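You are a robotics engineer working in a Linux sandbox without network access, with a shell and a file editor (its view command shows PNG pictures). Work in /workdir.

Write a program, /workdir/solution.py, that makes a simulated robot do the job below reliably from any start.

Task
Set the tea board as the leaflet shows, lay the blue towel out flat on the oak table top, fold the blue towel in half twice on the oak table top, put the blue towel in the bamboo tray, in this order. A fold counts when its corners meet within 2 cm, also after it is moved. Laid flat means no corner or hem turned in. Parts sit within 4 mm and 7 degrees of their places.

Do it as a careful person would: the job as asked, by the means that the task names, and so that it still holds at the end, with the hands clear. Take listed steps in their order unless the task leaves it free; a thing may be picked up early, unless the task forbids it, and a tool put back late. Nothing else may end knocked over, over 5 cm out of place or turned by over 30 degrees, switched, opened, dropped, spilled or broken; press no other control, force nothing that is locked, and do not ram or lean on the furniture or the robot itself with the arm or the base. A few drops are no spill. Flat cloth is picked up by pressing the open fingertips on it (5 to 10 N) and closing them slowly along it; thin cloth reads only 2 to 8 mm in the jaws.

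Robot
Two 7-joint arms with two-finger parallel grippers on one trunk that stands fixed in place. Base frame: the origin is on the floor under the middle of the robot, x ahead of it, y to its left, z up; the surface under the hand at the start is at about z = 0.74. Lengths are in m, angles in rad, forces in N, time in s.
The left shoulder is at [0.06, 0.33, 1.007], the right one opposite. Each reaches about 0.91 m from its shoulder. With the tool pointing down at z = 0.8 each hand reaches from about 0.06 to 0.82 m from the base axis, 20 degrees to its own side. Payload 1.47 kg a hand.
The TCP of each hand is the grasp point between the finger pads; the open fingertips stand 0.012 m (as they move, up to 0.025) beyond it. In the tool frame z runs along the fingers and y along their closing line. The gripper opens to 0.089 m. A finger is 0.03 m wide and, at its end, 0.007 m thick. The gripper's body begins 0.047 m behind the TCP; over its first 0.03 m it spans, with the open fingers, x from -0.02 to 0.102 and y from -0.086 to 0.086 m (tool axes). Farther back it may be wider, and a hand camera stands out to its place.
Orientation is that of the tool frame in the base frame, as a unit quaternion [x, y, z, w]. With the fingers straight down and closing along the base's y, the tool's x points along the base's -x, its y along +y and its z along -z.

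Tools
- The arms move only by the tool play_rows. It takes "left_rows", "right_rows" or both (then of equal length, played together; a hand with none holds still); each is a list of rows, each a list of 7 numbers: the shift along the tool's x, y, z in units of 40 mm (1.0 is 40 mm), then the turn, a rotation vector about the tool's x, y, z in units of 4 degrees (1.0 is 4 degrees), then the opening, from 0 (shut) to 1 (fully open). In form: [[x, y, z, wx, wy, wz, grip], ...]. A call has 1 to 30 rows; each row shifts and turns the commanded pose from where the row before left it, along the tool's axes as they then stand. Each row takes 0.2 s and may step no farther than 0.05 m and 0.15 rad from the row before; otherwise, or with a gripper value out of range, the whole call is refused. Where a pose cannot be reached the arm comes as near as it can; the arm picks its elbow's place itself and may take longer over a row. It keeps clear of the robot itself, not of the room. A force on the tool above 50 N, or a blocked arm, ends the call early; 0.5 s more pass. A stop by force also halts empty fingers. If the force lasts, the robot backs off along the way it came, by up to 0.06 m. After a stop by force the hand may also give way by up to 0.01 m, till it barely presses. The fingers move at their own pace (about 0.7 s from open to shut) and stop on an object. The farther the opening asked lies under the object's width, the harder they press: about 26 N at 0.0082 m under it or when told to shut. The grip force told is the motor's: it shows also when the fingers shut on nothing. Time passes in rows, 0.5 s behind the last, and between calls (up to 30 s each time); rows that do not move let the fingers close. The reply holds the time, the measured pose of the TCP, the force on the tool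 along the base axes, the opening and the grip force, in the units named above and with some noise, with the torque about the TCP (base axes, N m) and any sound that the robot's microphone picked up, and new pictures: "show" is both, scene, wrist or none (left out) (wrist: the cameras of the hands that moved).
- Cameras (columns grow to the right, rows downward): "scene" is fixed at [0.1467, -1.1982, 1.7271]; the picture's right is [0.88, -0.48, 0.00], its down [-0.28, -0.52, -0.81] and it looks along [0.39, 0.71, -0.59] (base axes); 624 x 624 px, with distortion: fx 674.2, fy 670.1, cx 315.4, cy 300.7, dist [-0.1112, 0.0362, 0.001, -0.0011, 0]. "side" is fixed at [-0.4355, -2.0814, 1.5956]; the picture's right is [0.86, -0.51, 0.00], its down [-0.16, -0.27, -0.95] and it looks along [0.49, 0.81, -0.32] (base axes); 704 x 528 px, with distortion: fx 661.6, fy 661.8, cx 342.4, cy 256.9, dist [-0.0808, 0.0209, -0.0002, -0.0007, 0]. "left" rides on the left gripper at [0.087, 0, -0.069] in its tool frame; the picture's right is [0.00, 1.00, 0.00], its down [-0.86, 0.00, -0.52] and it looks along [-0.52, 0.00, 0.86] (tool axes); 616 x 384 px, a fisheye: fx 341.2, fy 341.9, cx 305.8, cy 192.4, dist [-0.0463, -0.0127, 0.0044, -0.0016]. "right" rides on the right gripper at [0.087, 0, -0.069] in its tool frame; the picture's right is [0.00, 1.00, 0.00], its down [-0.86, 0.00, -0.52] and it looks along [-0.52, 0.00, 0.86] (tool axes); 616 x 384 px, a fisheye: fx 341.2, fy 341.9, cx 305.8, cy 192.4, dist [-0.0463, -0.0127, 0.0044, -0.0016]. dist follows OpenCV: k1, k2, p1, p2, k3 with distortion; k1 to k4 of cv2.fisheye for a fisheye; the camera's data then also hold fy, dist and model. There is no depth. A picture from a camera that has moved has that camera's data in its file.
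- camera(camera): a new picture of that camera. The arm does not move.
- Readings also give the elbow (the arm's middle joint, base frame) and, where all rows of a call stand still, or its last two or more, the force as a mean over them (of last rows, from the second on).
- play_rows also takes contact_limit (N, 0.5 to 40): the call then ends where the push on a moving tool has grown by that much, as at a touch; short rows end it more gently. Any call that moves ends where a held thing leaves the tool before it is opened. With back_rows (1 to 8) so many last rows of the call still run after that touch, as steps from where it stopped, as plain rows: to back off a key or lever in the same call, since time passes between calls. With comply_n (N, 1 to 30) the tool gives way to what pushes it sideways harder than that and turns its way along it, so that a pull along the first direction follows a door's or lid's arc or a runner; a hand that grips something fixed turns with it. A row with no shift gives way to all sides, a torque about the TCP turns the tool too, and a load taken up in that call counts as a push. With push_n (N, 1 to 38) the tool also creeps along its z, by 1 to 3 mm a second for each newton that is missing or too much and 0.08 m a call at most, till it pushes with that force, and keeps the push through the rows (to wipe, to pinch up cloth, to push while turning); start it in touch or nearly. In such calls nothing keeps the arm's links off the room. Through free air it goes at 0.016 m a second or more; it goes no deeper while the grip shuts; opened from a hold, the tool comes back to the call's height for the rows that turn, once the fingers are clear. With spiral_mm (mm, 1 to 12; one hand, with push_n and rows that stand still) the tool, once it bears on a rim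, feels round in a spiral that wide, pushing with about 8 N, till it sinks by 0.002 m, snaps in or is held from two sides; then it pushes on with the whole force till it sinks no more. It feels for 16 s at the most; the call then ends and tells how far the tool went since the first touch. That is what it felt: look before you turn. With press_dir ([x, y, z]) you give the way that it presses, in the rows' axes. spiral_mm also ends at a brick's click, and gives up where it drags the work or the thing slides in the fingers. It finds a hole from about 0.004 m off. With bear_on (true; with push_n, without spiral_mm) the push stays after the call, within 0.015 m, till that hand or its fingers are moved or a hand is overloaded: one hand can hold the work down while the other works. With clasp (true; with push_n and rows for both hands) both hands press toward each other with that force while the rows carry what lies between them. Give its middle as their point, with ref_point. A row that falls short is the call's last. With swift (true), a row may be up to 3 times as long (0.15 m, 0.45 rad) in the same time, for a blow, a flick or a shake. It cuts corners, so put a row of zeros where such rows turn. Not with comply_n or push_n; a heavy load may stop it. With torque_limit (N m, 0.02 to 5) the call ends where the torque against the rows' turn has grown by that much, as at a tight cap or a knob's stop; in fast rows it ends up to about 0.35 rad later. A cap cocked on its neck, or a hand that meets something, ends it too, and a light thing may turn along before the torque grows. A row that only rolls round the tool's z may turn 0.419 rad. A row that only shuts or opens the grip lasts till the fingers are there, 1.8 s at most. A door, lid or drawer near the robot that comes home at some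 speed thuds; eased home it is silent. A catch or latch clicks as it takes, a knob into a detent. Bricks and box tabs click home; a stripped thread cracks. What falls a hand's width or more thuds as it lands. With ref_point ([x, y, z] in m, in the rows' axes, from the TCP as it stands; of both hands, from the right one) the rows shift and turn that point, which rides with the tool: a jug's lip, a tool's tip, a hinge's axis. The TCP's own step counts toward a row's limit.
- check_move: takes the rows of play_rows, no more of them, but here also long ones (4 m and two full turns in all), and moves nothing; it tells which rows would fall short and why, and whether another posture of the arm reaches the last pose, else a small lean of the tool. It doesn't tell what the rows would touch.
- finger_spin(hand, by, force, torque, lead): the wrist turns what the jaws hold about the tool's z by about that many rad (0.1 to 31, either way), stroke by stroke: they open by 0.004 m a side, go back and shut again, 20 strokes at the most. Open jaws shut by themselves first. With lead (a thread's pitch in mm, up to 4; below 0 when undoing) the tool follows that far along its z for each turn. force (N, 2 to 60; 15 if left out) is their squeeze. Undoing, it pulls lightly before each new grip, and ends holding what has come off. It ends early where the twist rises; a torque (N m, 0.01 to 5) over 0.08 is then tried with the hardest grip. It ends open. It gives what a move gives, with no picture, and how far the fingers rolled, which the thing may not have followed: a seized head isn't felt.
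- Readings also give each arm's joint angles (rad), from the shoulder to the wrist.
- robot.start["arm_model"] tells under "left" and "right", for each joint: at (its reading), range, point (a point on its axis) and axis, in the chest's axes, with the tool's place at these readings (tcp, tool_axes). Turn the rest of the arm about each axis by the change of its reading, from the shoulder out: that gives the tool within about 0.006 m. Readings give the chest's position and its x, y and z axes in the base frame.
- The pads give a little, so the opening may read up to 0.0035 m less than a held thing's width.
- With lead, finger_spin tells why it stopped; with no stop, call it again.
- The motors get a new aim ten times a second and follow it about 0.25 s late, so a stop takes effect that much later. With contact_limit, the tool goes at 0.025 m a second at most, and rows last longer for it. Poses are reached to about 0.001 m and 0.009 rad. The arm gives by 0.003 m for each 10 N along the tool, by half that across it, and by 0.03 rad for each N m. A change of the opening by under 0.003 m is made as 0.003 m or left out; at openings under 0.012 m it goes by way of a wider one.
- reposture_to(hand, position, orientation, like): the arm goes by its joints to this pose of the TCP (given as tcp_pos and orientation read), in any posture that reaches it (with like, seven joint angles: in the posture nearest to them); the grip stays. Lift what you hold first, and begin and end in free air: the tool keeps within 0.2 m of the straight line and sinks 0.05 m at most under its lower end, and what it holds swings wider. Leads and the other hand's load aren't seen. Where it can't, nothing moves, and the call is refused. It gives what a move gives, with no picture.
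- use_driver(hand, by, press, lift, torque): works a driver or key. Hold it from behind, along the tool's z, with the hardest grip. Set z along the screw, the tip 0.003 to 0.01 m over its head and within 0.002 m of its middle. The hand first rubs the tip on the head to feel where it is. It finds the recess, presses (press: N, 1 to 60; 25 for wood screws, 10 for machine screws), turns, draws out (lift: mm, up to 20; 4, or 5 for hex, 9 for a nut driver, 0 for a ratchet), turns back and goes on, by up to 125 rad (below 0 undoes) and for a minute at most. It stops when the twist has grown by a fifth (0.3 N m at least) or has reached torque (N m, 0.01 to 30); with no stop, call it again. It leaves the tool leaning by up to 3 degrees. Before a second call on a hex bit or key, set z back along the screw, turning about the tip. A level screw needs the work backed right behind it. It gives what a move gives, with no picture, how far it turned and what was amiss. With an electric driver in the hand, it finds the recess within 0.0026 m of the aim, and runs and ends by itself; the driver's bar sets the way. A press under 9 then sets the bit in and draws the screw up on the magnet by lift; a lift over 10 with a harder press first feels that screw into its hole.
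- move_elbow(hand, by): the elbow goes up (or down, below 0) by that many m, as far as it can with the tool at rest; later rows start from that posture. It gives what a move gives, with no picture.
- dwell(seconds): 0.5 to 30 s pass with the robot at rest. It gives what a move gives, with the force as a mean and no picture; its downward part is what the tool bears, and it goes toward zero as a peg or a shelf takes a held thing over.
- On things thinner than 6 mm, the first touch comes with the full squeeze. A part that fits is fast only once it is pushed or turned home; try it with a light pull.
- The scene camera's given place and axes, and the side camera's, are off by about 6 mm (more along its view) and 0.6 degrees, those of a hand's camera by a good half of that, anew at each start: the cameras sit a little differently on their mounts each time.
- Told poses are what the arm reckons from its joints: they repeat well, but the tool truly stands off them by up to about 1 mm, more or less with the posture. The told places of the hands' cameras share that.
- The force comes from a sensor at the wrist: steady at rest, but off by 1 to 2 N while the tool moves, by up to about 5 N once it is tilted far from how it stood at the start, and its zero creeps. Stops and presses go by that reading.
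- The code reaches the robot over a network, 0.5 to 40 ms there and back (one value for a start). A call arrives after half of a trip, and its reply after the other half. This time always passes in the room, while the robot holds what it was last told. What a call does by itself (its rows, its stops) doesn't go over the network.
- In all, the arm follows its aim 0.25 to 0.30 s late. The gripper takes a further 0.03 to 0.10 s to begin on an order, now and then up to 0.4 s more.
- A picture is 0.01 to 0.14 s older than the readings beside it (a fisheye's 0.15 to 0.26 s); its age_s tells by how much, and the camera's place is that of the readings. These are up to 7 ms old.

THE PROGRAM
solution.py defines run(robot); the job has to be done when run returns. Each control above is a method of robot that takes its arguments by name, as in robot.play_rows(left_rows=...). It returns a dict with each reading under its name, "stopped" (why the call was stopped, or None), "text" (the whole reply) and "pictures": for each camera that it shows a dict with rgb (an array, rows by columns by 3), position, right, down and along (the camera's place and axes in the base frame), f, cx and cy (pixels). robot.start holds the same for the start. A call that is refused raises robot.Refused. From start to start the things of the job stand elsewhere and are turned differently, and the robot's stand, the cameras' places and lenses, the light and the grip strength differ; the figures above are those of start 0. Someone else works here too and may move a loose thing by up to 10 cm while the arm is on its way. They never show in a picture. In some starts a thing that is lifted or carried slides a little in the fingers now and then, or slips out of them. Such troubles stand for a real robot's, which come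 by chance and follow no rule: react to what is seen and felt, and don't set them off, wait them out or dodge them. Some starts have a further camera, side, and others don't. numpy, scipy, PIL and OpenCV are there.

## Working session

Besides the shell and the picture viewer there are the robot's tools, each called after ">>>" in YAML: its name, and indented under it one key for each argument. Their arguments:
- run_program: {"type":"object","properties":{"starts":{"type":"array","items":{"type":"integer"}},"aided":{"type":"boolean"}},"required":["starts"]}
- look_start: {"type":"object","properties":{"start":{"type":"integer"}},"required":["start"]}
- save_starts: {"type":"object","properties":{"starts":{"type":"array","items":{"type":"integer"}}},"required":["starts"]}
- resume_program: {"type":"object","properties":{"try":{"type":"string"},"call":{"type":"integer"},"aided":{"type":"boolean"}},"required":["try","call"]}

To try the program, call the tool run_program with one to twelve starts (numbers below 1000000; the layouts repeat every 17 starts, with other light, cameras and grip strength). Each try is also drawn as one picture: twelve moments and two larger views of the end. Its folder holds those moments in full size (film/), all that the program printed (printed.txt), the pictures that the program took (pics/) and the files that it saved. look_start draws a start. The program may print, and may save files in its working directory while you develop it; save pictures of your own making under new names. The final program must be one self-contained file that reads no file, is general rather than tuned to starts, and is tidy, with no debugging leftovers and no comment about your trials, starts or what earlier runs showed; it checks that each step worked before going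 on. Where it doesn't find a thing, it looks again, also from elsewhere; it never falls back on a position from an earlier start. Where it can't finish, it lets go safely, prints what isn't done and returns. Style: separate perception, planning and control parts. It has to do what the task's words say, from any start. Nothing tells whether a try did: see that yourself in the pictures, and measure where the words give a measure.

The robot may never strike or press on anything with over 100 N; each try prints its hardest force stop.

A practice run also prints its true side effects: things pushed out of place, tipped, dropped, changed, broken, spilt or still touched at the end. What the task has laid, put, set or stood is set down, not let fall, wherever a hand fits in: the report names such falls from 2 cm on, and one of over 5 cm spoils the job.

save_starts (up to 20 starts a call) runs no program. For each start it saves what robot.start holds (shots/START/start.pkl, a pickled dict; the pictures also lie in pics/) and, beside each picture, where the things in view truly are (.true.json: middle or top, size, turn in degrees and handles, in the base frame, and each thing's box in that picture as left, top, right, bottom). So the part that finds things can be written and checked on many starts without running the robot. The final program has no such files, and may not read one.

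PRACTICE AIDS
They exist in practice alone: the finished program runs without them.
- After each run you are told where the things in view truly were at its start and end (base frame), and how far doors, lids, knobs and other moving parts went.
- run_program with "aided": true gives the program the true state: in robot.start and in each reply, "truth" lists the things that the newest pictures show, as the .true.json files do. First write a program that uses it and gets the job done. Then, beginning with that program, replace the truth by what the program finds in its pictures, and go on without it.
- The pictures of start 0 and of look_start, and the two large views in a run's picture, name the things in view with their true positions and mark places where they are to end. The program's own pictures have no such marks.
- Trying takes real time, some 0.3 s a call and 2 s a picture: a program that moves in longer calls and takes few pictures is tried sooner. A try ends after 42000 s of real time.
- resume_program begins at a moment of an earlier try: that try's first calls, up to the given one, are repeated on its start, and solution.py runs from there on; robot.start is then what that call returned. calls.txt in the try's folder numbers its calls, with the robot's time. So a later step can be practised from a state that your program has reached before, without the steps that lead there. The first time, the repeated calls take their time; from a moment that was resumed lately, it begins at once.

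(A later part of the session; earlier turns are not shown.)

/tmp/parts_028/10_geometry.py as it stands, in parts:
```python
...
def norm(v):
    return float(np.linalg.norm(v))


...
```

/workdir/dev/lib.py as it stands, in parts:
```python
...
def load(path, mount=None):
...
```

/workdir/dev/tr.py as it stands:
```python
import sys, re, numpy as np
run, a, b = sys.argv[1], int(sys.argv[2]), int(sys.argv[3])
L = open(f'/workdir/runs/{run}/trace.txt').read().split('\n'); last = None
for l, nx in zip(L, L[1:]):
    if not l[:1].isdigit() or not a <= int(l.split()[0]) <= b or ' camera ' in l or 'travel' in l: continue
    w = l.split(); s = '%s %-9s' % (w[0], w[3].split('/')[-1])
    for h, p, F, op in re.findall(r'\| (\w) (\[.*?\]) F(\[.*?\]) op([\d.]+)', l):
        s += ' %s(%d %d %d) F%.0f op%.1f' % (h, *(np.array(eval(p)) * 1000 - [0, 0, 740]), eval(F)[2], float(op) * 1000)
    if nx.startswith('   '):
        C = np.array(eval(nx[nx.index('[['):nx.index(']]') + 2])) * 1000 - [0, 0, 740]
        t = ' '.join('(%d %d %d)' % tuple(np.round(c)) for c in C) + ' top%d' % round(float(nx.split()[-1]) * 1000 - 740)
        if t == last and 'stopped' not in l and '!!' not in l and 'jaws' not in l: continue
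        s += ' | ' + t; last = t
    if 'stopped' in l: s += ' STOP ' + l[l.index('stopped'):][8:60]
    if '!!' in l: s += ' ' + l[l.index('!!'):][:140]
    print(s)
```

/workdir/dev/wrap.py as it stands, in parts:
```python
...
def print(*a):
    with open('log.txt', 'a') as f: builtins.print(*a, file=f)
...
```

```bash
cd /workdir; python3 - <<'E'
import json,glob
for s in (1327,1422,1475):
    last=None
    for f in sorted(glob.glob(f'/workdir/runs/032_start{s}/pics/*.meta')):
        m=json.load(open(f))
        for t in m['truth'] or []:
            if 'tray' in t['name']:
                if last is None: print(t)
                k=[k for k in t if k in('top','middle','floor','place')]
                c=str({k:(np.round(v,2).tolist() if 0 else v) for k,v in t.items() if k not in ('box','name','size')})[:150]
                if c!=last: print(s,m['call'],c,m['who'])
                last=c
E
```

```text
{'name': 'cloth tray', 'top': [0.43, 0.31, 0.745], 'size': [0.195, 0.195], 'yaw': -90.0}
1327 4 {'top': [0.43, 0.31, 0.745], 'yaw': -90.0} ['lookout', 'look_from', 'view']
1327 4 {'centre': [0.43, 0.31, 0.751], 'yaw': -90.0, 'tilt': 0, 'foot_top_z': [0.74, 0.762]} ['lookout', 'look_from', 'view']
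1327 6 {'top': [0.43, 0.31, 0.745], 'yaw': -90.0} ['lookout', 'look_from', 'view']
1327 6 {'centre': [0.43, 0.31, 0.751], 'yaw': -90.0, 'tilt': 0, 'foot_top_z': [0.74, 0.762]} ['lookout', 'look_from', 'view']
1327 8 {'top': [0.43, 0.31, 0.745], 'yaw': -90.0} ['calibrate', 'look_from', 'view']
1327 8 {'centre': [0.43, 0.31, 0.751], 'yaw': -90.0, 'tilt': 0, 'foot_top_z': [0.74, 0.762]} ['calibrate', 'look_from', 'view']
1327 10 {'top': [0.43, 0.31, 0.745], 'yaw': -90.0} ['calibrate', 'look_from', 'view']
1327 10 {'centre': [0.43, 0.31, 0.751], 'yaw': -90.0, 'tilt': 0, 'foot_top_z': [0.74, 0.762]} ['calibrate', 'look_from', 'view']
1327 12 {'top': [0.43, 0.31, 0.745], 'yaw': -90.0} ['calibrate', 'look_from', 'view']
1327 12 {'centre': [0.43, 0.31, 0.751], 'yaw': -90.0, 'tilt': 0, 'foot_top_z': [0.74, 0.762]} ['calibrate', 'look_from', 'view']
1327 14 {'top': [0.43, 0.31, 0.745], 'yaw': -90.0} ['calibrate', 'look_from', 'view']
1327 14 {'centre': [0.43, 0.31, 0.751], 'yaw': -90.0, 'tilt': 0, 'foot_top_z': [0.74, 0.762]} ['calibrate', 'look_from', 'view']
1327 16 {'top': [0.43, 0.31, 0.745], 'yaw': -90.0} ['measure_pot', 'look_from', 'view']
1327 16 {'centre': [0.43, 0.31, 0.751], 'yaw': -90.0, 'tilt': 0, 'foot_top_z': [0.74, 0.762]} ['measure_pot', 'look_from', 'view']
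1327 18 {'top': [0.43, 0.31, 0.745], 'yaw': -90.0} ['take_and_set', 'hover', 'view']
1327 18 {'centre': [0.43, 0.31, 0.751], 'yaw': -90.0, 'tilt': 0, 'foot_top_z': [0.74, 0.762]} ['take_and_set', 'hover', 'view']
1327 20 {'top': [0.43, 0.31, 0.745], 'yaw': -90.0} ['take_and_set', 'grip', 'view']
1327 20 {'centre': [0.43, 0.31, 0.751], 'yaw': -90.0, 'tilt': 0, 'foot_top_z': [0.74, 0.762]} ['take_and_set', 'grip', 'view']
1327 24 {'top': [0.43, 0.31, 0.745], 'yaw': -90.0} ['take_and_set', 'deliver', 'view']
1327 24 {'centre': [0.43, 0.31, 0.751], 'yaw': -90.0, 'tilt': 0, 'foot_top_z': [0.74, 0.762]} ['take_and_set', 'deliver', 'view']
1327 30 {'top': [0.43, 0.31, 0.745], 'yaw': -90.0} ['is_seated', 'hover', 'view']
1327 30 {'centre': [0.43, 0.31, 0.751], 'yaw': -90.0, 'tilt': 0, 'foot_top_z': [0.74, 0.762]} ['is_seated', 'hover', 'view']
1327 32 {'top': [0.43, 0.31, 0.745], 'yaw': -90.0} ['take_and_set', 'hover', 'view']
1327 32 {'centre': [0.43, 0.31, 0.751], 'yaw': -90.0, 'tilt': 0, 'foot_top_z': [0.74, 0.762]} ['take_and_set', 'hover', 'view']
1327 34 {'top': [0.43, 0.31, 0.745], 'yaw': -90.0} ['take_and_set', 'grip', 'view']
1327 34 {'centre': [0.43, 0.31, 0.751], 'yaw': -90.0, 'tilt': 0, 'foot_top_z': [0.74, 0.762]} ['take_and_set', 'grip', 'view']
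1327 38 {'top': [0.43, 0.31, 0.745], 'yaw': -90.0} ['take_and_set', 'deliver', 'view']
1327 38 {'centre': [0.43, 0.31, 0.751], 'yaw': -90.0, 'tilt': 0, 'foot_top_z': [0.74, 0.762]} ['take_and_set', 'deliver', 'view']
1327 44 {'top': [0.43, 0.31, 0.745], 'yaw': -90.0} ['is_seated', 'hover', 'view']
1327 44 {'centre': [0.43, 0.31, 0.751], 'yaw': -90.0, 'tilt': 0, 'foot_top_z': [0.74, 0.762]} ['is_seated', 'hover', 'view']
1327 46 {'top': [0.43, 0.31, 0.745], 'yaw': -90.0} ['take_and_set', 'hover', 'view']
1327 46 {'centre': [0.43, 0.31, 0.751], 'yaw': -90.0, 'tilt': 0, 'foot_top_z': [0.74, 0.762]} ['take_and_set', 'hover', 'view']
1327 48 {'top': [0.43, 0.31, 0.745], 'yaw': -90.0} ['take_and_set', 'grip', 'view']
1327 48 {'centre': [0.43, 0.31, 0.751], 'yaw': -90.0, 'tilt': 0, 'foot_top_z': [0.74, 0.762]} ['take_and_set', 'grip', 'view']
1327 52 {'top': [0.43, 0.31, 0.745], 'yaw': -90.0} ['take_and_set', 'deliver', 'view']
1327 52 {'centre': [0.43, 0.31, 0.751], 'yaw': -90.0, 'tilt': 0, 'foot_top_z': [0.74, 0.762]} ['take_and_set', 'deliver', 'view']
1327 58 {'top': [0.43, 0.31, 0.745], 'yaw': -90.0} ['is_seated', 'hover', 'view']
1327 58 {'centre': [0.43, 0.31, 0.751], 'yaw': -90.0, 'tilt': 0, 'foot_top_z': [0.74, 0.762]} ['is_seated', 'hover', 'view']
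1327 60 {'top': [0.43, 0.31, 0.745], 'yaw': -90.0} ['take_and_set', 'hover', 'view']
1327 60 {'centre': [0.43, 0.31, 0.751], 'yaw': -90.0, 'tilt': 0, 'foot_top_z': [0.74, 0.762]} ['take_and_set', 'hover', 'view']
1327 62 {'top': [0.43, 0.31, 0.745], 'yaw': -90.0} ['take_and_set', 'grip', 'view']
1327 62 {'centre': [0.43, 0.31, 0.751], 'yaw': -90.0, 'tilt': 0, 'foot_top_z': [0.74, 0.762]} ['take_and_set', 'grip', 'view']
1327 66 {'top': [0.43, 0.31, 0.745], 'yaw': -90.0} ['take_and_set', 'deliver', 'view']
1327 66 {'centre': [0.43, 0.31, 0.751], 'yaw': -90.0, 'tilt': 0, 'foot_top_z': [0.74, 0.762]} ['take_and_set', 'deliver', 'view']
1327 72 {'top': [0.43, 0.31, 0.745], 'yaw': -90.0} ['is_seated', 'hover', 'view']
1327 72 {'centre': [0.43, 0.31, 0.751], 'yaw': -90.0, 'tilt': 0, 'foot_top_z': [0.74, 0.762]} ['is_seated', 'hover', 'view']
1327 74 {'top': [0.43, 0.31, 0.745], 'yaw': -90.0} ['take_and_set', 'hover', 'view']
1327 74 {'centre': [0.43, 0.31, 0.751], 'yaw': -90.0, 'tilt': 0, 'foot_top_z': [0.74, 0.762]} ['take_and_set', 'hover', 'view']
1327 76 {'top': [0.43, 0.31, 0.745], 'yaw': -90.0} ['take_and_set', 'grip', 'view']
1327 76 {'centre': [0.43, 0.31, 0.751], 'yaw': -90.0, 'tilt': 0, 'foot_top_z': [0.74, 0.762]} ['take_and_set', 'grip', 'view']
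1327 80 {'top': [0.43, 0.31, 0.745], 'yaw': -90.0} ['take_and_set', 'deliver', 'view']
1327 80 {'centre': [0.43, 0.31, 0.751], 'yaw': -90.0, 'tilt': 0, 'foot_top_z': [0.74, 0.762]} ['take_and_set', 'deliver', 'view']
1327 86 {'top': [0.43, 0.31, 0.745], 'yaw': -90.0} ['is_seated', 'hover', 'view']
1327 86 {'centre': [0.43, 0.31, 0.751], 'yaw': -90.0, 'tilt': 0, 'foot_top_z': [0.74, 0.762]} ['is_seated', 'hover', 'view']
1327 88 {'top': [0.43, 0.31, 0.745], 'yaw': -90.0} ['take_and_set', 'hover', 'view']
1327 88 {'centre': [0.43, 0.31, 0.751], 'yaw': -90.0, 'tilt': 0, 'foot_top_z': [0.74, 0.762]} ['take_and_set', 'hover', 'view']
1327 90 {'top': [0.43, 0.31, 0.745], 'yaw': -90.0} ['take_and_set', 'grip', 'view']
1327 90 {'centre': [0.43, 0.31, 0.751], 'yaw': -90.0, 'tilt': 0, 'foot_top_z': [0.74, 0.762]} ['take_and_set', 'grip', 'view']
1327 94 {'top': [0.43, 0.31, 0.745], 'yaw': -90.0} ['take_and_set', 'deliver', 'view']
1327 94 {'centre': [0.43, 0.31, 0.751], 'yaw': -90.0, 'tilt': 0, 'foot_top_z': [0.74, 0.762]} ['take_and_set', 'deliver', 'view']
1327 100 {'top': [0.43, 0.31, 0.745], 'yaw': -90.0} ['is_seated', 'hover', 'view']
1327 100 {'centre': [0.43, 0.31, 0.751], 'yaw': -90.0, 'tilt': 0, 'foot_top_z': [0.74, 0.762]} ['is_seated', 'hover', 'view']
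1327 102 {'top': [0.43, 0.31, 0.745], 'yaw': -90.0} ['take_and_set', 'hover', 'view']
1327 102 {'centre': [0.43, 0.31, 0.751], 'yaw': -90.0, 'tilt': 0, 'foot_top_z': [0.74, 0.762]} ['take_and_set', 'hover', 'view']
1327 104 {'top': [0.43, 0.31, 0.745], 'yaw': -90.0} ['take_and_set', 'grip', 'view']
1327 104 {'centre': [0.43, 0.31, 0.751], 'yaw': -90.0, 'tilt': 0, 'foot_top_z': [0.74, 0.762]} ['take_and_set', 'grip', 'view']
1327 108 {'top': [0.43, 0.31, 0.745], 'yaw': -90.0} ['take_and_set', 'deliver', 'view']
1327 108 {'centre': [0.43, 0.31, 0.751], 'yaw': -90.0, 'tilt': 0, 'foot_top_z': [0.74, 0.762]} ['take_and_set', 'deliver', 'view']
1327 114 {'top': [0.43, 0.31, 0.745], 'yaw': -90.0} ['is_seated', 'hover', 'view']
1327 114 {'centre': [0.43, 0.31, 0.751], 'yaw': -90.0, 'tilt': 0, 'foot_top_z': [0.74, 0.762]} ['is_seated', 'hover', 'view']
1327 116 {'top': [0.43, 0.31, 0.745], 'yaw': -90.0} ['look', 'view_of', 'view']
1327 116 {'centre': [0.43, 0.31, 0.751], 'yaw': -90.0, 'tilt': 0, 'foot_top_z': [0.74, 0.762]} ['look', 'view_of', 'view']
1327 119 {'top': [0.43, 0.31, 0.745], 'yaw': -90.0} ['g', 'still_there', 'view']
1327 119 {'centre': [0.43, 0.31, 0.751], 'yaw': -90.0, 'tilt': 0, 'foot_top_z': [0.74, 0.762]} ['g', 'still_there', 'view']
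1327 134 {'top': [0.43, 0.31, 0.745], 'yaw': -90.0} ['look', 'view_of', 'view']
1327 134 {'centre': [0.43, 0.31, 0.751], 'yaw': -90.0, 'tilt': 0, 'foot_top_z': [0.74, 0.762]} ['look', 'view_of', 'view']
1327 136 {'top': [0.43, 0.31, 0.745], 'yaw': -90.0} ['look', 'view_of', 'view']
1327 136 {'centre': [0.43, 0.31, 0.751], 'yaw': -90.0, 'tilt': 0, 'foot_top_z': [0.74, 0.762]} ['look', 'view_of', 'view']
1327 139 {'top': [0.43, 0.31, 0.745], 'yaw': -90.0} ['g', 'still_there', 'view']
1327 139 {'centre': [0.43, 0.31, 0.751], 'yaw': -90.0, 'tilt': 0, 'foot_top_z': [0.74, 0.762]} ['g', 'still_there', 'view']
1327 154 {'top': [0.43, 0.31, 0.745], 'yaw': -90.0} ['look', 'view_of', 'view']
1327 154 {'centre': [0.43, 0.31, 0.751], 'yaw': -90.0, 'tilt': 0, 'foot_top_z': [0.74, 0.762]} ['look', 'view_of', 'view']
1327 157 {'top': [0.43, 0.31, 0.745], 'yaw': -90.0} ['g', 'still_there', 'view']
1327 157 {'centre': [0.43, 0.31, 0.751], 'yaw': -90.0, 'tilt': 0, 'foot_top_z': [0.74, 0.762]} ['g', 'still_there', 'view']
1327 172 {'top': [0.43, 0.31, 0.745], 'yaw': -90.0} ['look', 'view_of', 'view']
1327 172 {'centre': [0.43, 0.31, 0.751], 'yaw': -90.0, 'tilt': 0, 'foot_top_z': [0.74, 0.762]} ['look', 'view_of', 'view']
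1327 175 {'top': [0.43, 0.31, 0.745], 'yaw': -90.0} ['g', 'still_there', 'view']
1327 175 {'centre': [0.43, 0.31, 0.751], 'yaw': -90.0, 'tilt': 0, 'foot_top_z': [0.74, 0.762]} ['g', 'still_there', 'view']
1327 179 {'top': [0.43, 0.31, 0.745], 'yaw': -90.0} ['g', 'snap', 'view']
1327 179 {'centre': [0.43, 0.31, 0.751], 'yaw': -90.0, 'tilt': 0, 'foot_top_z': [0.74, 0.762]} ['g', 'snap', 'view']
1327 180 {'top': [0.43, 0.31, 0.745], 'yaw': -90.0} ['g', 'snap', 'view']
1327 180 {'centre': [0.43, 0.31, 0.751], 'yaw': -90.0, 'tilt': 0, 'foot_top_z': [0.74, 0.762]} ['g', 'snap', 'view']
1327 182 {'top': [0.43, 0.31, 0.745], 'yaw': -90.0} ['g', 'snap', 'view']
1327 182 {'centre': [0.43, 0.31, 0.751], 'yaw': -90.0, 'tilt': 0, 'foot_top_z': [0.74, 0.762]} ['g', 'snap', 'view']
1327 183 {'top': [0.43, 0.31, 0.745], 'yaw': -90.0} ['g', 'snap', 'view']
1327 183 {'centre': [0.43, 0.31, 0.751], 'yaw': -90.0, 'tilt': 0, 'foot_top_z': [0.74, 0.762]} ['g', 'snap', 'view']
1327 186 {'top': [0.43, 0.31, 0.745], 'yaw': -90.0} ['g', 'snap', 'view']
1327 186 {'centre': [0.43, 0.31, 0.751], 'yaw': -90.0, 'tilt': 0, 'foot_top_z': [0.74, 0.762]} ['g', 'snap', 'view']
1327 187 {'top': [0.43, 0.31, 0.745], 'yaw': -90.0} ['g', 'snap', 'view']
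1327 187 {'centre': [0.43, 0.31, 0.751], 'yaw': -90.0, 'tilt': 0, 'foot_top_z': [0.74, 0.762]} ['g', 'snap', 'view']
1327 191 {'top': [0.43, 0.31, 0.745], 'yaw': -90.0} ['look', 'view_of', 'view']
1327 191 {'centre': [0.43, 0.31, 0.751], 'yaw': -90.0, 'tilt': 0, 'foot_top_z': [0.74, 0.762]} ['look', 'view_of', 'view']
1327 193 {'top': [0.43, 0.31, 0.745], 'yaw': -90.0} ['g', 'still_there', 'view']
1327 193 {'centre': [0.43, 0.31, 0.751], 'yaw': -90.0, 'tilt': 0, 'foot_top_z': [0.74, 0.762]} ['g', 'still_there', 'view']
1327 197 {'top': [0.43, 0.31, 0.745], 'yaw': -90.0} ['g', 'snap', 'view']
1327 197 {'centre': [0.43, 0.31, 0.751], 'yaw': -90.0, 'tilt': 0, 'foot_top_z': [0.74, 0.762]} ['g', 'snap', 'view']
1327 199 {'top': [0.43, 0.31, 0.745], 'yaw': -90.0} ['g', 'snap', 'view']
1327 201 {'centre': [0.43, 0.31, 0.751], 'yaw': -90.0, 'tilt': 0, 'foot_top_z': [0.74, 0.762]} ['g', 'snap', 'view']
1327 206 {'top': [0.43, 0.31, 0.745], 'yaw': -90.0} ['look', 'view_of', 'view']
1327 206 {'centre': [0.43, 0.31, 0.751], 'yaw': -90.0, 'tilt': 0, 'foot_top_z': [0.74, 0.762]} ['look', 'view_of', 'view']
1327 209 {'top': [0.43, 0.31, 0.745], 'yaw': -90.0} ['close_up', 'snap', 'view']
1327 209 {'centre': [0.43, 0.31, 0.751], 'yaw': -90.0, 'tilt': 0, 'foot_top_z': [0.74, 0.762]} ['close_up', 'snap', 'view']
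1327 230 {'top': [0.43, 0.31, 0.745], 'yaw': -90.0} ['g', 'look_from', 'view']
1327 230 {'centre': [0.43, 0.31, 0.751], 'yaw': -90.0, 'tilt': 0, 'foot_top_z': [0.74, 0.762]} ['g', 'look_from', 'view']
1327 233 {'top': [0.43, 0.31, 0.745], 'yaw': -90.0} ['g', 'stow', 'view']
1327 233 {'centre': [0.43, 0.31, 0.751], 'yaw': -90.0, 'tilt': 0, 'foot_top_z': [0.74, 0.762]} ['g', 'stow', 'view']
1327 241 {'top': [0.43, 0.313, 0.745], 'yaw': -90.0} ['look', 'view_of', 'view']
1327 241 {'centre': [0.43, 0.313, 0.751], 'yaw': -90.0, 'tilt': 0, 'foot_top_z': [0.74, 0.762]} ['look', 'view_of', 'view']
1327 243 {'top': [0.43, 0.313, 0.745], 'yaw': -90.0} ['close_up', 'snap', 'view']
1327 243 {'centre': [0.43, 0.313, 0.751], 'yaw': -90.0, 'tilt': 0, 'foot_top_z': [0.74, 0.762]} ['close_up', 'snap', 'view']
1327 246 {'top': [0.43, 0.313, 0.745], 'yaw': -90.0} ['g', 'look_from', 'view']
1327 246 {'centre': [0.43, 0.313, 0.751], 'yaw': -90.0, 'tilt': 0, 'foot_top_z': [0.74, 0.762]} ['g', 'look_from', 'view']
1327 249 {'top': [0.43, 0.313, 0.745], 'yaw': -90.0} ['g', 'still_there', 'view']
1327 249 {'centre': [0.43, 0.313, 0.751], 'yaw': -90.0, 'tilt': 0, 'foot_top_z': [0.74, 0.762]} ['g', 'still_there', 'view']
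1327 264 {'top': [0.43, 0.313, 0.745], 'yaw': -90.0} ['look', 'view_of', 'view']
1327 264 {'centre': [0.43, 0.313, 0.751], 'yaw': -90.0, 'tilt': 0, 'foot_top_z': [0.74, 0.762]} ['look', 'view_of', 'view']
1327 266 {'top': [0.43, 0.313, 0.745], 'yaw': -90.0} ['look', 'view_of', 'view']
1327 266 {'centre': [0.43, 0.313, 0.751], 'yaw': -90.0, 'tilt': 0, 'foot_top_z': [0.74, 0.762]} ['look', 'view_of', 'view']
1327 269 {'top': [0.43, 0.313, 0.745], 'yaw': -90.0} ['g', 'still_there', 'view']
1327 269 {'centre': [0.43, 0.313, 0.751], 'yaw': -90.0, 'tilt': 0, 'foot_top_z': [0.74, 0.762]} ['g', 'still_there', 'view']
1327 284 {'top': [0.43, 0.313, 0.745], 'yaw': -90.0} ['look', 'view_of', 'view']
1327 284 {'centre': [0.43, 0.313, 0.751], 'yaw': -90.0, 'tilt': 0, 'foot_top_z': [0.74, 0.762]} ['look', 'view_of', 'view']
1327 287 {'top': [0.43, 0.313, 0.745], 'yaw': -90.0} ['g', 'still_there', 'view']
1327 287 {'centre': [0.43, 0.313, 0.751], 'yaw': -90.0, 'tilt': 0, 'foot_top_z': [0.74, 0.762]} ['g', 'still_there', 'view']
1327 297 {'top': [0.43, 0.313, 0.745], 'yaw': -90.0} ['look', 'view_of', 'view']
1327 297 {'centre': [0.43, 0.313, 0.751], 'yaw': -90.0, 'tilt': 0, 'foot_top_z': [0.74, 0.762]} ['look', 'view_of', 'view']
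1327 300 {'top': [0.43, 0.313, 0.745], 'yaw': -90.0} ['g', 'still_there', 'view']
1327 300 {'centre': [0.43, 0.313, 0.751], 'yaw': -90.0, 'tilt': 0, 'foot_top_z': [0.74, 0.762]} ['g', 'still_there', 'view']
1327 315 {'top': [0.43, 0.313, 0.745], 'yaw': -90.0} ['look', 'view_of', 'view']
1327 315 {'centre': [0.43, 0.313, 0.751], 'yaw': -90.0, 'tilt': 0, 'foot_top_z': [0.74, 0.762]} ['look', 'view_of', 'view']
1327 317 {'top': [0.43, 0.313, 0.745], 'yaw': -90.0} ['look', 'view_of', 'view']
1327 317 {'centre': [0.43, 0.313, 0.751], 'yaw': -90.0, 'tilt': 0, 'foot_top_z': [0.74, 0.762]} ['look', 'view_of', 'view']
1327 324 {'top': [0.43, 0.313, 0.745], 'yaw': -90.0} ['look', 'view_of', 'view']
1327 324 {'centre': [0.43, 0.313, 0.751], 'yaw': -90.0, 'tilt': 0, 'foot_top_z': [0.74, 0.762]} ['look', 'view_of', 'view']
1327 327 {'top': [0.43, 0.313, 0.745], 'yaw': -90.0} ['g', 'still_there', 'view']
< truncated lines 147-300 >
...422 281 {'centre': [0.19, -0.214, 0.788], 'yaw': 20.0, 'tilt': 22, 'foot_top_z': [0.74, 0.836]} ['look', 'view_of', 'view']
1422 285 {'top': [0.193, -0.213, 0.778], 'yaw': 22.0} ['g', 'still_there', 'view']
1422 285 {'centre': [0.195, -0.213, 0.784], 'yaw': 22.0, 'tilt': 19, 'foot_top_z': [0.74, 0.828]} ['g', 'still_there', 'view']
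1422 292 {'top': [0.207, -0.207, 0.745], 'yaw': 21.0} ['look', 'view_of', 'view']
1422 292 {'centre': [0.207, -0.207, 0.751], 'yaw': 21.0, 'tilt': 0, 'foot_top_z': [0.74, 0.762]} ['look', 'view_of', 'view']
1422 297 {'top': [0.207, -0.207, 0.745], 'yaw': 21.0} ['g', 'still_there', 'view']
1422 297 {'centre': [0.207, -0.207, 0.751], 'yaw': 21.0, 'tilt': 0, 'foot_top_z': [0.74, 0.762]} ['g', 'still_there', 'view']
1422 310 {'top': [0.207, -0.208, 0.745], 'yaw': 21.0} ['look', 'view_of', 'view']
1422 313 {'centre': [0.207, -0.208, 0.751], 'yaw': 21.0, 'tilt': 0, 'foot_top_z': [0.74, 0.762]} ['g', 'still_there', 'view']
{'name': 'cloth tray', 'top': [0.48, 0.31, 0.745], 'size': [0.195, 0.195], 'yaw': -90.0}
1475 4 {'top': [0.48, 0.31, 0.745], 'yaw': -90.0} ['lookout', 'look_from', 'view']
1475 4 {'centre': [0.48, 0.31, 0.751], 'yaw': -90.0, 'tilt': 0, 'foot_top_z': [0.74, 0.762]} ['lookout', 'look_from', 'view']
1475 6 {'top': [0.48, 0.31, 0.745], 'yaw': -90.0} ['lookout', 'look_from', 'view']
1475 6 {'centre': [0.48, 0.31, 0.751], 'yaw': -90.0, 'tilt': 0, 'foot_top_z': [0.74, 0.762]} ['lookout', 'look_from', 'view']
1475 8 {'top': [0.48, 0.31, 0.745], 'yaw': -90.0} ['calibrate', 'look_from', 'view']
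1475 8 {'centre': [0.48, 0.31, 0.751], 'yaw': -90.0, 'tilt': 0, 'foot_top_z': [0.74, 0.762]} ['calibrate', 'look_from', 'view']
1475 10 {'top': [0.48, 0.31, 0.745], 'yaw': -90.0} ['calibrate', 'look_from', 'view']
1475 10 {'centre': [0.48, 0.31, 0.751], 'yaw': -90.0, 'tilt': 0, 'foot_top_z': [0.74, 0.762]} ['calibrate', 'look_from', 'view']
1475 12 {'top': [0.48, 0.31, 0.745], 'yaw': -90.0} ['calibrate', 'look_from', 'view']
1475 12 {'centre': [0.48, 0.31, 0.751], 'yaw': -90.0, 'tilt': 0, 'foot_top_z': [0.74, 0.762]} ['calibrate', 'look_from', 'view']
1475 14 {'top': [0.48, 0.31, 0.745], 'yaw': -90.0} ['calibrate', 'look_from', 'view']
1475 14 {'centre': [0.48, 0.31, 0.751], 'yaw': -90.0, 'tilt': 0, 'foot_top_z': [0.74, 0.762]} ['calibrate', 'look_from', 'view']
1475 16 {'top': [0.48, 0.31, 0.745], 'yaw': -90.0} ['measure_pot', 'look_from', 'view']
1475 16 {'centre': [0.48, 0.31, 0.751], 'yaw': -90.0, 'tilt': 0, 'foot_top_z': [0.74, 0.762]} ['measure_pot', 'look_from', 'view']
1475 18 {'top': [0.48, 0.31, 0.745], 'yaw': -90.0} ['take_and_set', 'hover', 'view']
1475 18 {'centre': [0.48, 0.31, 0.751], 'yaw': -90.0, 'tilt': 0, 'foot_top_z': [0.74, 0.762]} ['take_and_set', 'hover', 'view']
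1475 20 {'top': [0.48, 0.31, 0.745], 'yaw': -90.0} ['take_and_set', 'grip', 'view']
1475 20 {'centre': [0.48, 0.31, 0.751], 'yaw': -90.0, 'tilt': 0, 'foot_top_z': [0.74, 0.762]} ['take_and_set', 'grip', 'view']
1475 24 {'top': [0.48, 0.31, 0.745], 'yaw': -90.0} ['take_and_set', 'deliver', 'view']
1475 24 {'centre': [0.48, 0.31, 0.751], 'yaw': -90.0, 'tilt': 0, 'foot_top_z': [0.74, 0.762]} ['take_and_set', 'deliver', 'view']
1475 30 {'top': [0.48, 0.31, 0.745], 'yaw': -90.0} ['is_seated', 'hover', 'view']
1475 30 {'centre': [0.48, 0.31, 0.751], 'yaw': -90.0, 'tilt': 0, 'foot_top_z': [0.74, 0.762]} ['is_seated', 'hover', 'view']
1475 32 {'top': [0.48, 0.31, 0.745], 'yaw': -90.0} ['take_and_set', 'hover', 'view']
1475 32 {'centre': [0.48, 0.31, 0.751], 'yaw': -90.0, 'tilt': 0, 'foot_top_z': [0.74, 0.762]} ['take_and_set', 'hover', 'view']
1475 34 {'top': [0.48, 0.31, 0.745], 'yaw': -90.0} ['take_and_set', 'grip', 'view']
1475 34 {'centre': [0.48, 0.31, 0.751], 'yaw': -90.0, 'tilt': 0, 'foot_top_z': [0.74, 0.762]} ['take_and_set', 'grip', 'view']
1475 38 {'top': [0.48, 0.31, 0.745], 'yaw': -90.0} ['take_and_set', 'deliver', 'view']
1475 38 {'centre': [0.48, 0.31, 0.751], 'yaw': -90.0, 'tilt': 0, 'foot_top_z': [0.74, 0.762]} ['take_and_set', 'deliver', 'view']
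1475 44 {'top': [0.48, 0.31, 0.745], 'yaw': -90.0} ['is_seated', 'hover', 'view']
1475 44 {'centre': [0.48, 0.31, 0.751], 'yaw': -90.0, 'tilt': 0, 'foot_top_z': [0.74, 0.762]} ['is_seated', 'hover', 'view']
1475 46 {'top': [0.48, 0.31, 0.745], 'yaw': -90.0} ['take_and_set', 'hover', 'view']
1475 46 {'centre': [0.48, 0.31, 0.751], 'yaw': -90.0, 'tilt': 0, 'foot_top_z': [0.74, 0.762]} ['take_and_set', 'hover', 'view']
1475 48 {'top': [0.48, 0.31, 0.745], 'yaw': -90.0} ['take_and_set', 'grip', 'view']
1475 48 {'centre': [0.48, 0.31, 0.751], 'yaw': -90.0, 'tilt': 0, 'foot_top_z': [0.74, 0.762]} ['take_and_set', 'grip', 'view']
1475 52 {'top': [0.48, 0.31, 0.745], 'yaw': -90.0} ['take_and_set', 'deliver', 'view']
1475 52 {'centre': [0.48, 0.31, 0.751], 'yaw': -90.0, 'tilt': 0, 'foot_top_z': [0.74, 0.762]} ['take_and_set', 'deliver', 'view']
1475 58 {'top': [0.48, 0.31, 0.745], 'yaw': -90.0} ['is_seated', 'hover', 'view']
1475 58 {'centre': [0.48, 0.31, 0.751], 'yaw': -90.0, 'tilt': 0, 'foot_top_z': [0.74, 0.762]} ['is_seated', 'hover', 'view']
1475 60 {'top': [0.48, 0.31, 0.745], 'yaw': -90.0} ['take_and_set', 'hover', 'view']
1475 60 {'centre': [0.48, 0.31, 0.751], 'yaw': -90.0, 'tilt': 0, 'foot_top_z': [0.74, 0.762]} ['take_and_set', 'hover', 'view']
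1475 62 {'top': [0.48, 0.31, 0.745], 'yaw': -90.0} ['take_and_set', 'grip', 'view']
1475 62 {'centre': [0.48, 0.31, 0.751], 'yaw': -90.0, 'tilt': 0, 'foot_top_z': [0.74, 0.762]} ['take_and_set', 'grip', 'view']
1475 66 {'top': [0.48, 0.31, 0.745], 'yaw': -90.0} ['take_and_set', 'deliver', 'view']
1475 66 {'centre': [0.48, 0.31, 0.751], 'yaw': -90.0, 'tilt': 0, 'foot_top_z': [0.74, 0.762]} ['take_and_set', 'deliver', 'view']
1475 72 {'top': [0.48, 0.31, 0.745], 'yaw': -90.0} ['is_seated', 'hover', 'view']
1475 72 {'centre': [0.48, 0.31, 0.751], 'yaw': -90.0, 'tilt': 0, 'foot_top_z': [0.74, 0.762]} ['is_seated', 'hover', 'view']
1475 74 {'top': [0.48, 0.31, 0.745], 'yaw': -90.0} ['take_and_set', 'hover', 'view']
1475 74 {'centre': [0.48, 0.31, 0.751], 'yaw': -90.0, 'tilt': 0, 'foot_top_z': [0.74, 0.762]} ['take_and_set', 'hover', 'view']
1475 76 {'top': [0.48, 0.31, 0.745], 'yaw': -90.0} ['take_and_set', 'grip', 'view']
1475 76 {'centre': [0.48, 0.31, 0.751], 'yaw': -90.0, 'tilt': 0, 'foot_top_z': [0.74, 0.762]} ['take_and_set', 'grip', 'view']
1475 80 {'top': [0.48, 0.31, 0.745], 'yaw': -90.0} ['take_and_set', 'deliver', 'view']
1475 80 {'centre': [0.48, 0.31, 0.751], 'yaw': -90.0, 'tilt': 0, 'foot_top_z': [0.74, 0.762]} ['take_and_set', 'deliver', 'view']
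1475 86 {'top': [0.48, 0.31, 0.745], 'yaw': -90.0} ['is_seated', 'hover', 'view']
1475 86 {'centre': [0.48, 0.31, 0.751], 'yaw': -90.0, 'tilt': 0, 'foot_top_z': [0.74, 0.762]} ['is_seated', 'hover', 'view']
1475 88 {'top': [0.48, 0.31, 0.745], 'yaw': -90.0} ['take_and_set', 'hover', 'view']
1475 88 {'centre': [0.48, 0.31, 0.751], 'yaw': -90.0, 'tilt': 0, 'foot_top_z': [0.74, 0.762]} ['take_and_set', 'hover', 'view']
1475 90 {'top': [0.48, 0.31, 0.745], 'yaw': -90.0} ['take_and_set', 'grip', 'view']
1475 90 {'centre': [0.48, 0.31, 0.751], 'yaw': -90.0, 'tilt': 0, 'foot_top_z': [0.74, 0.762]} ['take_and_set', 'grip', 'view']
1475 94 {'top': [0.48, 0.31, 0.745], 'yaw': -90.0} ['take_and_set', 'deliver', 'view']
1475 94 {'centre': [0.48, 0.31, 0.751], 'yaw': -90.0, 'tilt': 0, 'foot_top_z': [0.74, 0.762]} ['take_and_set', 'deliver', 'view']
1475 100 {'top': [0.48, 0.31, 0.745], 'yaw': -90.0} ['is_seated', 'hover', 'view']
1475 100 {'centre': [0.48, 0.31, 0.751], 'yaw': -90.0, 'tilt': 0, 'foot_top_z': [0.74, 0.762]} ['is_seated', 'hover', 'view']
1475 102 {'top': [0.48, 0.31, 0.745], 'yaw': -90.0} ['take_and_set', 'hover', 'view']
1475 102 {'centre': [0.48, 0.31, 0.751], 'yaw': -90.0, 'tilt': 0, 'foot_top_z': [0.74, 0.762]} ['take_and_set', 'hover', 'view']
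1475 104 {'top': [0.48, 0.31, 0.745], 'yaw': -90.0} ['take_and_set', 'grip', 'view']
1475 104 {'centre': [0.48, 0.31, 0.751], 'yaw': -90.0, 'tilt': 0, 'foot_top_z': [0.74, 0.762]} ['take_and_set', 'grip', 'view']
1475 108 {'top': [0.48, 0.31, 0.745], 'yaw': -90.0} ['take_and_set', 'deliver', 'view']
1475 108 {'centre': [0.48, 0.31, 0.751], 'yaw': -90.0, 'tilt': 0, 'foot_top_z': [0.74, 0.762]} ['take_and_set', 'deliver', 'view']
1475 114 {'top': [0.48, 0.31, 0.745], 'yaw': -90.0} ['is_seated', 'hover', 'view']
1475 114 {'centre': [0.48, 0.31, 0.751], 'yaw': -90.0, 'tilt': 0, 'foot_top_z': [0.74, 0.762]} ['is_seated', 'hover', 'view']
1475 116 {'top': [0.48, 0.31, 0.745], 'yaw': -90.0} ['look', 'view_of', 'view']
1475 116 {'centre': [0.48, 0.31, 0.751], 'yaw': -90.0, 'tilt': 0, 'foot_top_z': [0.74, 0.762]} ['look', 'view_of', 'view']
1475 119 {'top': [0.48, 0.31, 0.745], 'yaw': -90.0} ['g', 'still_there', 'view']
1475 119 {'centre': [0.48, 0.31, 0.751], 'yaw': -90.0, 'tilt': 0, 'foot_top_z': [0.74, 0.762]} ['g', 'still_there', 'view']
1475 134 {'top': [0.48, 0.31, 0.745], 'yaw': -90.0} ['look', 'view_of', 'view']
1475 134 {'centre': [0.48, 0.31, 0.751], 'yaw': -90.0, 'tilt': 0, 'foot_top_z': [0.74, 0.762]} ['look', 'view_of', 'view']
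1475 137 {'top': [0.48, 0.31, 0.745], 'yaw': -90.0} ['g', 'still_there', 'view']
1475 137 {'centre': [0.48, 0.31, 0.751], 'yaw': -90.0, 'tilt': 0, 'foot_top_z': [0.74, 0.762]} ['g', 'still_there', 'view']
1475 152 {'top': [0.48, 0.31, 0.745], 'yaw': -90.0} ['look', 'view_of', 'view']
1475 152 {'centre': [0.48, 0.31, 0.751], 'yaw': -90.0, 'tilt': 0, 'foot_top_z': [0.74, 0.762]} ['look', 'view_of', 'view']
1475 154 {'top': [0.48, 0.31, 0.745], 'yaw': -90.0} ['look', 'view_of', 'view']
1475 154 {'centre': [0.48, 0.31, 0.751], 'yaw': -90.0, 'tilt': 0, 'foot_top_z': [0.74, 0.762]} ['look', 'view_of', 'view']
1475 157 {'top': [0.48, 0.31, 0.745], 'yaw': -90.0} ['g', 'still_there', 'view']
1475 157 {'centre': [0.48, 0.31, 0.751], 'yaw': -90.0, 'tilt': 0, 'foot_top_z': [0.74, 0.762]} ['g', 'still_there', 'view']
1475 172 {'top': [0.48, 0.31, 0.745], 'yaw': -90.0} ['look', 'view_of', 'view']
1475 172 {'centre': [0.48, 0.31, 0.751], 'yaw': -90.0, 'tilt': 0, 'foot_top_z': [0.74, 0.762]} ['look', 'view_of', 'view']
1475 175 {'top': [0.48, 0.31, 0.745], 'yaw': -90.0} ['g', 'still_there', 'view']
1475 175 {'centre': [0.48, 0.31, 0.751], 'yaw': -90.0, 'tilt': 0, 'foot_top_z': [0.74, 0.762]} ['g', 'still_there', 'view']
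1475 179 {'top': [0.48, 0.31, 0.745], 'yaw': -90.0} ['g', 'snap', 'view']
1475 179 {'centre': [0.48, 0.31, 0.751], 'yaw': -90.0, 'tilt': 0, 'foot_top_z': [0.74, 0.762]} ['g', 'snap', 'view']
1475 180 {'top': [0.48, 0.31, 0.745], 'yaw': -90.0} ['g', 'snap', 'view']
1475 180 {'centre': [0.48, 0.31, 0.751], 'yaw': -90.0, 'tilt': 0, 'foot_top_z': [0.74, 0.762]} ['g', 'snap', 'view']
1475 182 {'top': [0.48, 0.31, 0.745], 'yaw': -90.0} ['g', 'snap', 'view']
1475 182 {'centre': [0.48, 0.31, 0.751], 'yaw': -90.0, 'tilt': 0, 'foot_top_z': [0.74, 0.762]} ['g', 'snap', 'view']
1475 183 {'top': [0.48, 0.31, 0.745], 'yaw': -90.0} ['g', 'snap', 'view']
1475 183 {'centre': [0.48, 0.31, 0.751], 'yaw': -90.0, 'tilt': 0, 'foot_top_z': [0.74, 0.762]} ['g', 'snap', 'view']
1475 186 {'top': [0.48, 0.31, 0.745], 'yaw': -90.0} ['g', 'snap', 'view']
1475 186 {'centre': [0.48, 0.31, 0.751], 'yaw': -90.0, 'tilt': 0, 'foot_top_z': [0.74, 0.762]} ['g', 'snap', 'view']
1475 187 {'top': [0.48, 0.31, 0.745], 'yaw': -90.0} ['g', 'snap', 'view']
1475 187 {'centre': [0.48, 0.31, 0.751], 'yaw': -90.0, 'tilt': 0, 'foot_top_z': [0.74, 0.762]} ['g', 'snap', 'view']
1475 191 {'top': [0.48, 0.31, 0.745], 'yaw': -90.0} ['look', 'view_of', 'view']
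1475 191 {'centre': [0.48, 0.31, 0.751], 'yaw': -90.0, 'tilt': 0, 'foot_top_z': [0.74, 0.762]} ['look', 'view_of', 'view']
1475 193 {'top': [0.48, 0.31, 0.745], 'yaw': -90.0} ['g', 'still_there', 'view']
1475 193 {'centre': [0.48, 0.31, 0.751], 'yaw': -90.0, 'tilt': 0, 'foot_top_z': [0.74, 0.762]} ['g', 'still_there', 'view']
1475 197 {'top': [0.48, 0.31, 0.745], 'yaw': -90.0} ['g', 'snap', 'view']
1475 197 {'centre': [0.48, 0.31, 0.751], 'yaw': -90.0, 'tilt': 0, 'foot_top_z': [0.74, 0.762]} ['g', 'snap', 'view']
1475 199 {'top': [0.48, 0.31, 0.745], 'yaw': -90.0} ['g', 'snap', 'view']
1475 201 {'centre': [0.48, 0.31, 0.751], 'yaw': -90.0, 'tilt': 0, 'foot_top_z': [0.74, 0.762]} ['g', 'snap', 'view']
1475 206 {'top': [0.48, 0.31, 0.745], 'yaw': -90.0} ['look', 'view_of', 'view']
1475 206 {'centre': [0.48, 0.31, 0.751], 'yaw': -90.0, 'tilt': 0, 'foot_top_z': [0.74, 0.762]} ['look', 'view_of', 'view']
1475 208 {'top': [0.48, 0.31, 0.745], 'yaw': -90.0} ['close_up', 'snap', 'view']
1475 208 {'centre': [0.48, 0.31, 0.751], 'yaw': -90.0, 'tilt': 0, 'foot_top_z': [0.74, 0.762]} ['close_up', 'snap', 'view']
1475 229 {'top': [0.48, 0.31, 0.745], 'yaw': -90.0} ['g', 'look_from', 'view']
1475 229 {'centre': [0.48, 0.31, 0.751], 'yaw': -90.0, 'tilt': 0, 'foot_top_z': [0.74, 0.762]} ['g', 'look_from', 'view']
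1475 231 {'top': [0.48, 0.31, 0.745], 'yaw': -90.0} ['g', 'still_there', 'view']
1475 231 {'centre': [0.48, 0.31, 0.751], 'yaw': -90.0, 'tilt': 0, 'foot_top_z': [0.74, 0.762]} ['g', 'still_there', 'view']
1475 233 {'top': [0.48, 0.31, 0.745], 'yaw': -90.0} ['look', 'view_of', 'view']
1475 233 {'centre': [0.48, 0.31, 0.751], 'yaw': -90.0, 'tilt': 0, 'foot_top_z': [0.74, 0.762]} ['look', 'view_of', 'view']
1475 235 {'top': [0.48, 0.31, 0.745], 'yaw': -90.0} ['g', 'still_there', 'view']
1475 235 {'centre': [0.48, 0.31, 0.751], 'yaw': -90.0, 'tilt': 0, 'foot_top_z': [0.74, 0.762]} ['g', 'still_there', 'view']
1475 237 {'top': [0.48, 0.31, 0.745], 'yaw': -90.0} ['look', 'view_of', 'view']
1475 237 {'centre': [0.48, 0.31, 0.751], 'yaw': -90.0, 'tilt': 0, 'foot_top_z': [0.74, 0.762]} ['look', 'view_of', 'view']
1475 239 {'top': [0.48, 0.31, 0.745], 'yaw': -90.0} ['g', 'still_there', 'view']
1475 239 {'centre': [0.48, 0.31, 0.751], 'yaw': -90.0, 'tilt': 0, 'foot_top_z': [0.74, 0.762]} ['g', 'still_there', 'view']
1475 252 {'top': [0.616, 0.194, 0.746], 'yaw': -141.0} ['look', 'view_of', 'view']
1475 255 {'centre': [0.616, 0.194, 0.752], 'yaw': -141.0, 'tilt': 1, 'foot_top_z': [0.74, 0.764]} ['g', 'still_there', 'view']
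1475 257 {'top': [0.616, 0.194, 0.746], 'yaw': -141.0} ['look', 'view_of', 'view']
1475 257 {'centre': [0.616, 0.194, 0.752], 'yaw': -141.0, 'tilt': 1, 'foot_top_z': [0.74, 0.764]} ['look', 'view_of', 'view']
1475 259 {'top': [0.616, 0.194, 0.746], 'yaw': -141.0} ['g', 'still_there', 'view']
1475 259 {'centre': [0.616, 0.194, 0.752], 'yaw': -141.0, 'tilt': 1, 'foot_top_z': [0.74, 0.764]} ['g', 'still_there', 'view']
1475 273 {'top': [0.615, 0.194, 0.745], 'yaw': -141.0} ['look', 'view_of', 'view']
1475 276 {'centre': [0.615, 0.194, 0.751], 'yaw': -141.0, 'tilt': 0, 'foot_top_z': [0.74, 0.762]} ['g', 'still_there', 'view']
1475 291 {'top': [0.615, 0.194, 0.745], 'yaw': -141.0} ['look', 'view_of', 'view']
1475 296 {'centre': [0.615, 0.194, 0.751], 'yaw': -141.0, 'tilt': 0, 'foot_top_z': [0.74, 0.762]} ['g', 'still_there', 'view']
```

```bash
cd /workdir; cat > dev/traymoves.py <<'E'
import json,glob,sys
import numpy as np
for r in sorted(glob.glob('/workdir/runs/%s_start*'%sys.argv[1])):
    last=None;out=[];prev=0
    for f in sorted(glob.glob(r+'/pics/*.meta')):
        m=json.load(open(f))
        for t in m['truth'] or []:
            if 'tray' in t['name'] and 'centre' in t:
                c=np.array(t['centre'])
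                if last is not None and np.linalg.norm(c-last)>.006: out.append('%d-%d:%s'%(prev,m['call'],np.round((c-last)*1000).astype(int)))
                last=c;prev=m['call']
    if out: print(r.split('start')[1],' '.join(out[:5]))
E
python3 dev/traymoves.py 032; python3 dev/tr.py 032_start1475 239 252 | cut -c1-170; grep -n -A3 "LAY 7" runs/032_start1475/log.txt | cut -c1-150 | head; grep "TAKE" runs/032_start1475/log.txt | tail -6|cut -c1-150
```

```text
1422 266-281:[-140 -524   37] 281-285:[ 5  1 -4] 285-292:[ 12   6 -33]
1475 239-255:[ 136 -116    1]
240 _call     r(434 212 48) F-0 op59.7 | (443 82 3) (447 75 12) (426 89 10) (435 109 13) top54
241 _call     r(434 212 26) F2 op59.7 | (443 83 3) (446 76 13) (426 90 11) (435 109 13) top66
242 _call     r(435 212 30) F6 op8.3 | (428 107 4) (426 107 16) (409 124 12) (425 133 13) top70
243 _call     r(491 -290 406) F-2 op8.3 | (470 -277 275) (462 -294 277) (455 -277 295) (473 -278 289) top427
244 _call     r(492 140 42) F-0 op8.3 | (459 86 1) (457 80 6) (419 85 1) (473 104 1) top76
245 _call     r(493 145 33) F3 op8.0 | (458 88 1) (457 82 5) (419 88 1) (473 106 1) top71
246 _call     r(493 145 33) F1 op30.4 | (458 87 1) (456 81 4) (416 76 1) (472 105 1) top71
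247 _call     r(505 157 49) F0 op30.4 | (458 88 1) (456 82 6) (417 79 1) (472 106 1) top83
248 _call     r(507 158 53) F-0 op4.1 | (463 106 1) (460 100 5) (421 104 1) (479 122 1) top75
249 _call     r(507 158 53) F-0 op29.9 | (462 106 1) (460 100 5) (420 102 1) (479 122 1) top76
120:LAY 7 v
121-    moved right 20.0 18
122-    still_there False 
123-LOOK call 257 t 476 real 3307 area 0.20 whole 1 open 0 flat 0  | open 0.18 top 0.816  d01 7 d12 40 d23 62 d30 23 d02 42 d13 29 [[0.462, 0.106, 0.7
  TAKE False turn -0.91 merit 0.030 {'right': ([0.434, 0.212], -85, -3.05)}
  TAKE True turn -0.91 merit 0.030 {'right': ([0.434, 0.212], -85, -3.05)}
  TAKE False turn 0.32 merit -0.001 {'right': ([0.475, 0.056], 87, -3.2), 'left': ([0.513, 0.213], -136, 2.34)}
  TAKE True turn -1.34 merit 0.029 {'right': ([0.445, 0.11], 61, -3.65)}
  TAKE True turn 0.07 merit 0.028 {'right': ([0.42, -0.061], 13, -4.49), 'left': ([0.417, 0.156], -23, 4.3)}
  TAKE True turn -0.80 merit 0.010 {'right': ([0.522, -0.281], 82, -0.14), 'left': ([0.349, -0.115], 19, 1.91)}
```

```bash
cd /workdir; python3 dev/sum.py 032 1309 1346 1365 1388 1404 1442 1460 1481 1504
```

```text
== 1309 [127 a.29] 2 [146 a.70] 2 [164 a.99 F g5 r3] 2 [183 a.50] 
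   <FOLD1 True 11.7> 1 [199 a.36] 
   <FOLD2 False 189.9> 1 [240 a.31] 2 [258 a.34] 2 [276 a.29] 1 [293 a.59] 2
== 1346 [123 a.23] 2 [144 a.63] 2 [168 a.96 O g8 r9] s [175 a.94 g20 r18] 2 [193 a.97 O g3 r7] 2 [211 a.98 O g10 r9] s [218 a.99 O g3 r8] 2 [236 a.96 O g3 r6] 2 [254 a.97 O g6 r8] 2 [272 a.97 O g8 r6] s [279 a.98 O g10 r9] s [286 a.99 O g6 r9] 2
== 1365 [119 a.33] 2 [137 a.86 g39 r28] 2 [156 a.99 O g8 r6] s [163 a1.00 O g7 r9] 2 [181 a.97 O g8 r13] s [188 a.99 F g4 r5] 2 [207 a.50] 
   <FOLD1 True 17.5> 1 [222 a.36] 
   <FOLD2 False 208.4> 1 [247 a.33] 2 [266 a.38] 2 [286 a.45] 2 [305 a.98 O g17 r12] s [312 a.99 O g17 r13] s
== 1388 [124 a.25] 2 [143 a.78] 2 HANGFAIL [158 a.50] 2 [178 a.99 F g6 r7] 2 [197 a.51] 
   <FOLD1 True 13.9> 1 [212 a.27] 
   <FOLD2 True 33.1> [227 a.26] 
   <STOWED False 27.1> moved [236 a.27] 1x moved [240 a.27] 1x 1 [256 a.26] 1 [276 a.42] 2 [295 a.40] 2
== 1404 [120 a.33] 2 [138 a.91 g8 r31] 2 [156 a.99 F g4 r5] 2 [175 a.51] 
   <FOLD1 True 12.6> 1 [190 a.29] 
   <FOLD2 False 90.0> 1 [230 a.42] 2 [248 a.61] 2 [266 a.94 O g8 r16] s [273 a.97 O g4 r12] 2 [291 a.96 g5 r17] 2
== 1442 [118 a.29] 2 [137 a.95 O g8 r8] s [144 a.98 O g4 r6] 2 [163 a.98 O g6 r13] 2 [183 a.98 O g4 r9] 2 [201 a.98 O g7 r9] 2 HANGFAIL [214 a.66] 2 [233 a1.00 F g6 r5] 2 [252 a.52] 
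   <FOLD1 True 5.7> 1 [267 a.26] 
   <FOLD2 False 69.3> 1 [288 a.48] 2 [307 a.64] 2
== 1460 [120 a.26] 2 [138 a.74] 2 [156 a.97 O g22 r16] s [165 a.99 O g14 r10] s [172 a.99 O g11 r7] 2 [190 a1.00 O g9 r6] s [198 a1.00 O g9 r6] s [207 a1.00 O g9 r6] 2 [225 a1.00 O g9 r6] s [232 a1.01 O g9 r6] s [239 a1.01 g9 r6] 2 [257 a.98 O g9 r6] s [264 a1.00 O g8 r5] s [273 a.99 O g8 r5] 2 [291 a.97 O g11 r7] s [298 a.99 O g9 r6] s [305 a.99 O g9 r6] 2 [323 a.98 O g7 r5] 2
== 1481 [117 a.28] 2 [135 a.81] 2 HANGFAIL [148 a.43] 2 [166 a.84] 2 [186 a.97 O g6 r11] 2 [204 a.98 F g6 r6] 2 [223 a.51] 
   <FOLD1 True 11.2> 1 [239 a.28] 
   <FOLD2 True 41.3> [254 a.28] 
   <STOWED False 40.3> 1 [276 a.45] 2 [297 a.55] 2
== 1504 [121 a.23] 2 [141 a.49] 2 [159 a.90 g21 r19] 2 [177 a.99 F g7 r6] 2 [196 a.49] 
   <FOLD1 True 16.7> 1 [212 a.35] 
   <FOLD2 False 220.5> 1 [235 a.33] 2 [253 a.46] 2 [267 a.47] 2 [285 a.90 g19 r14] 2 [306 a.96 O g16 r12] s
```

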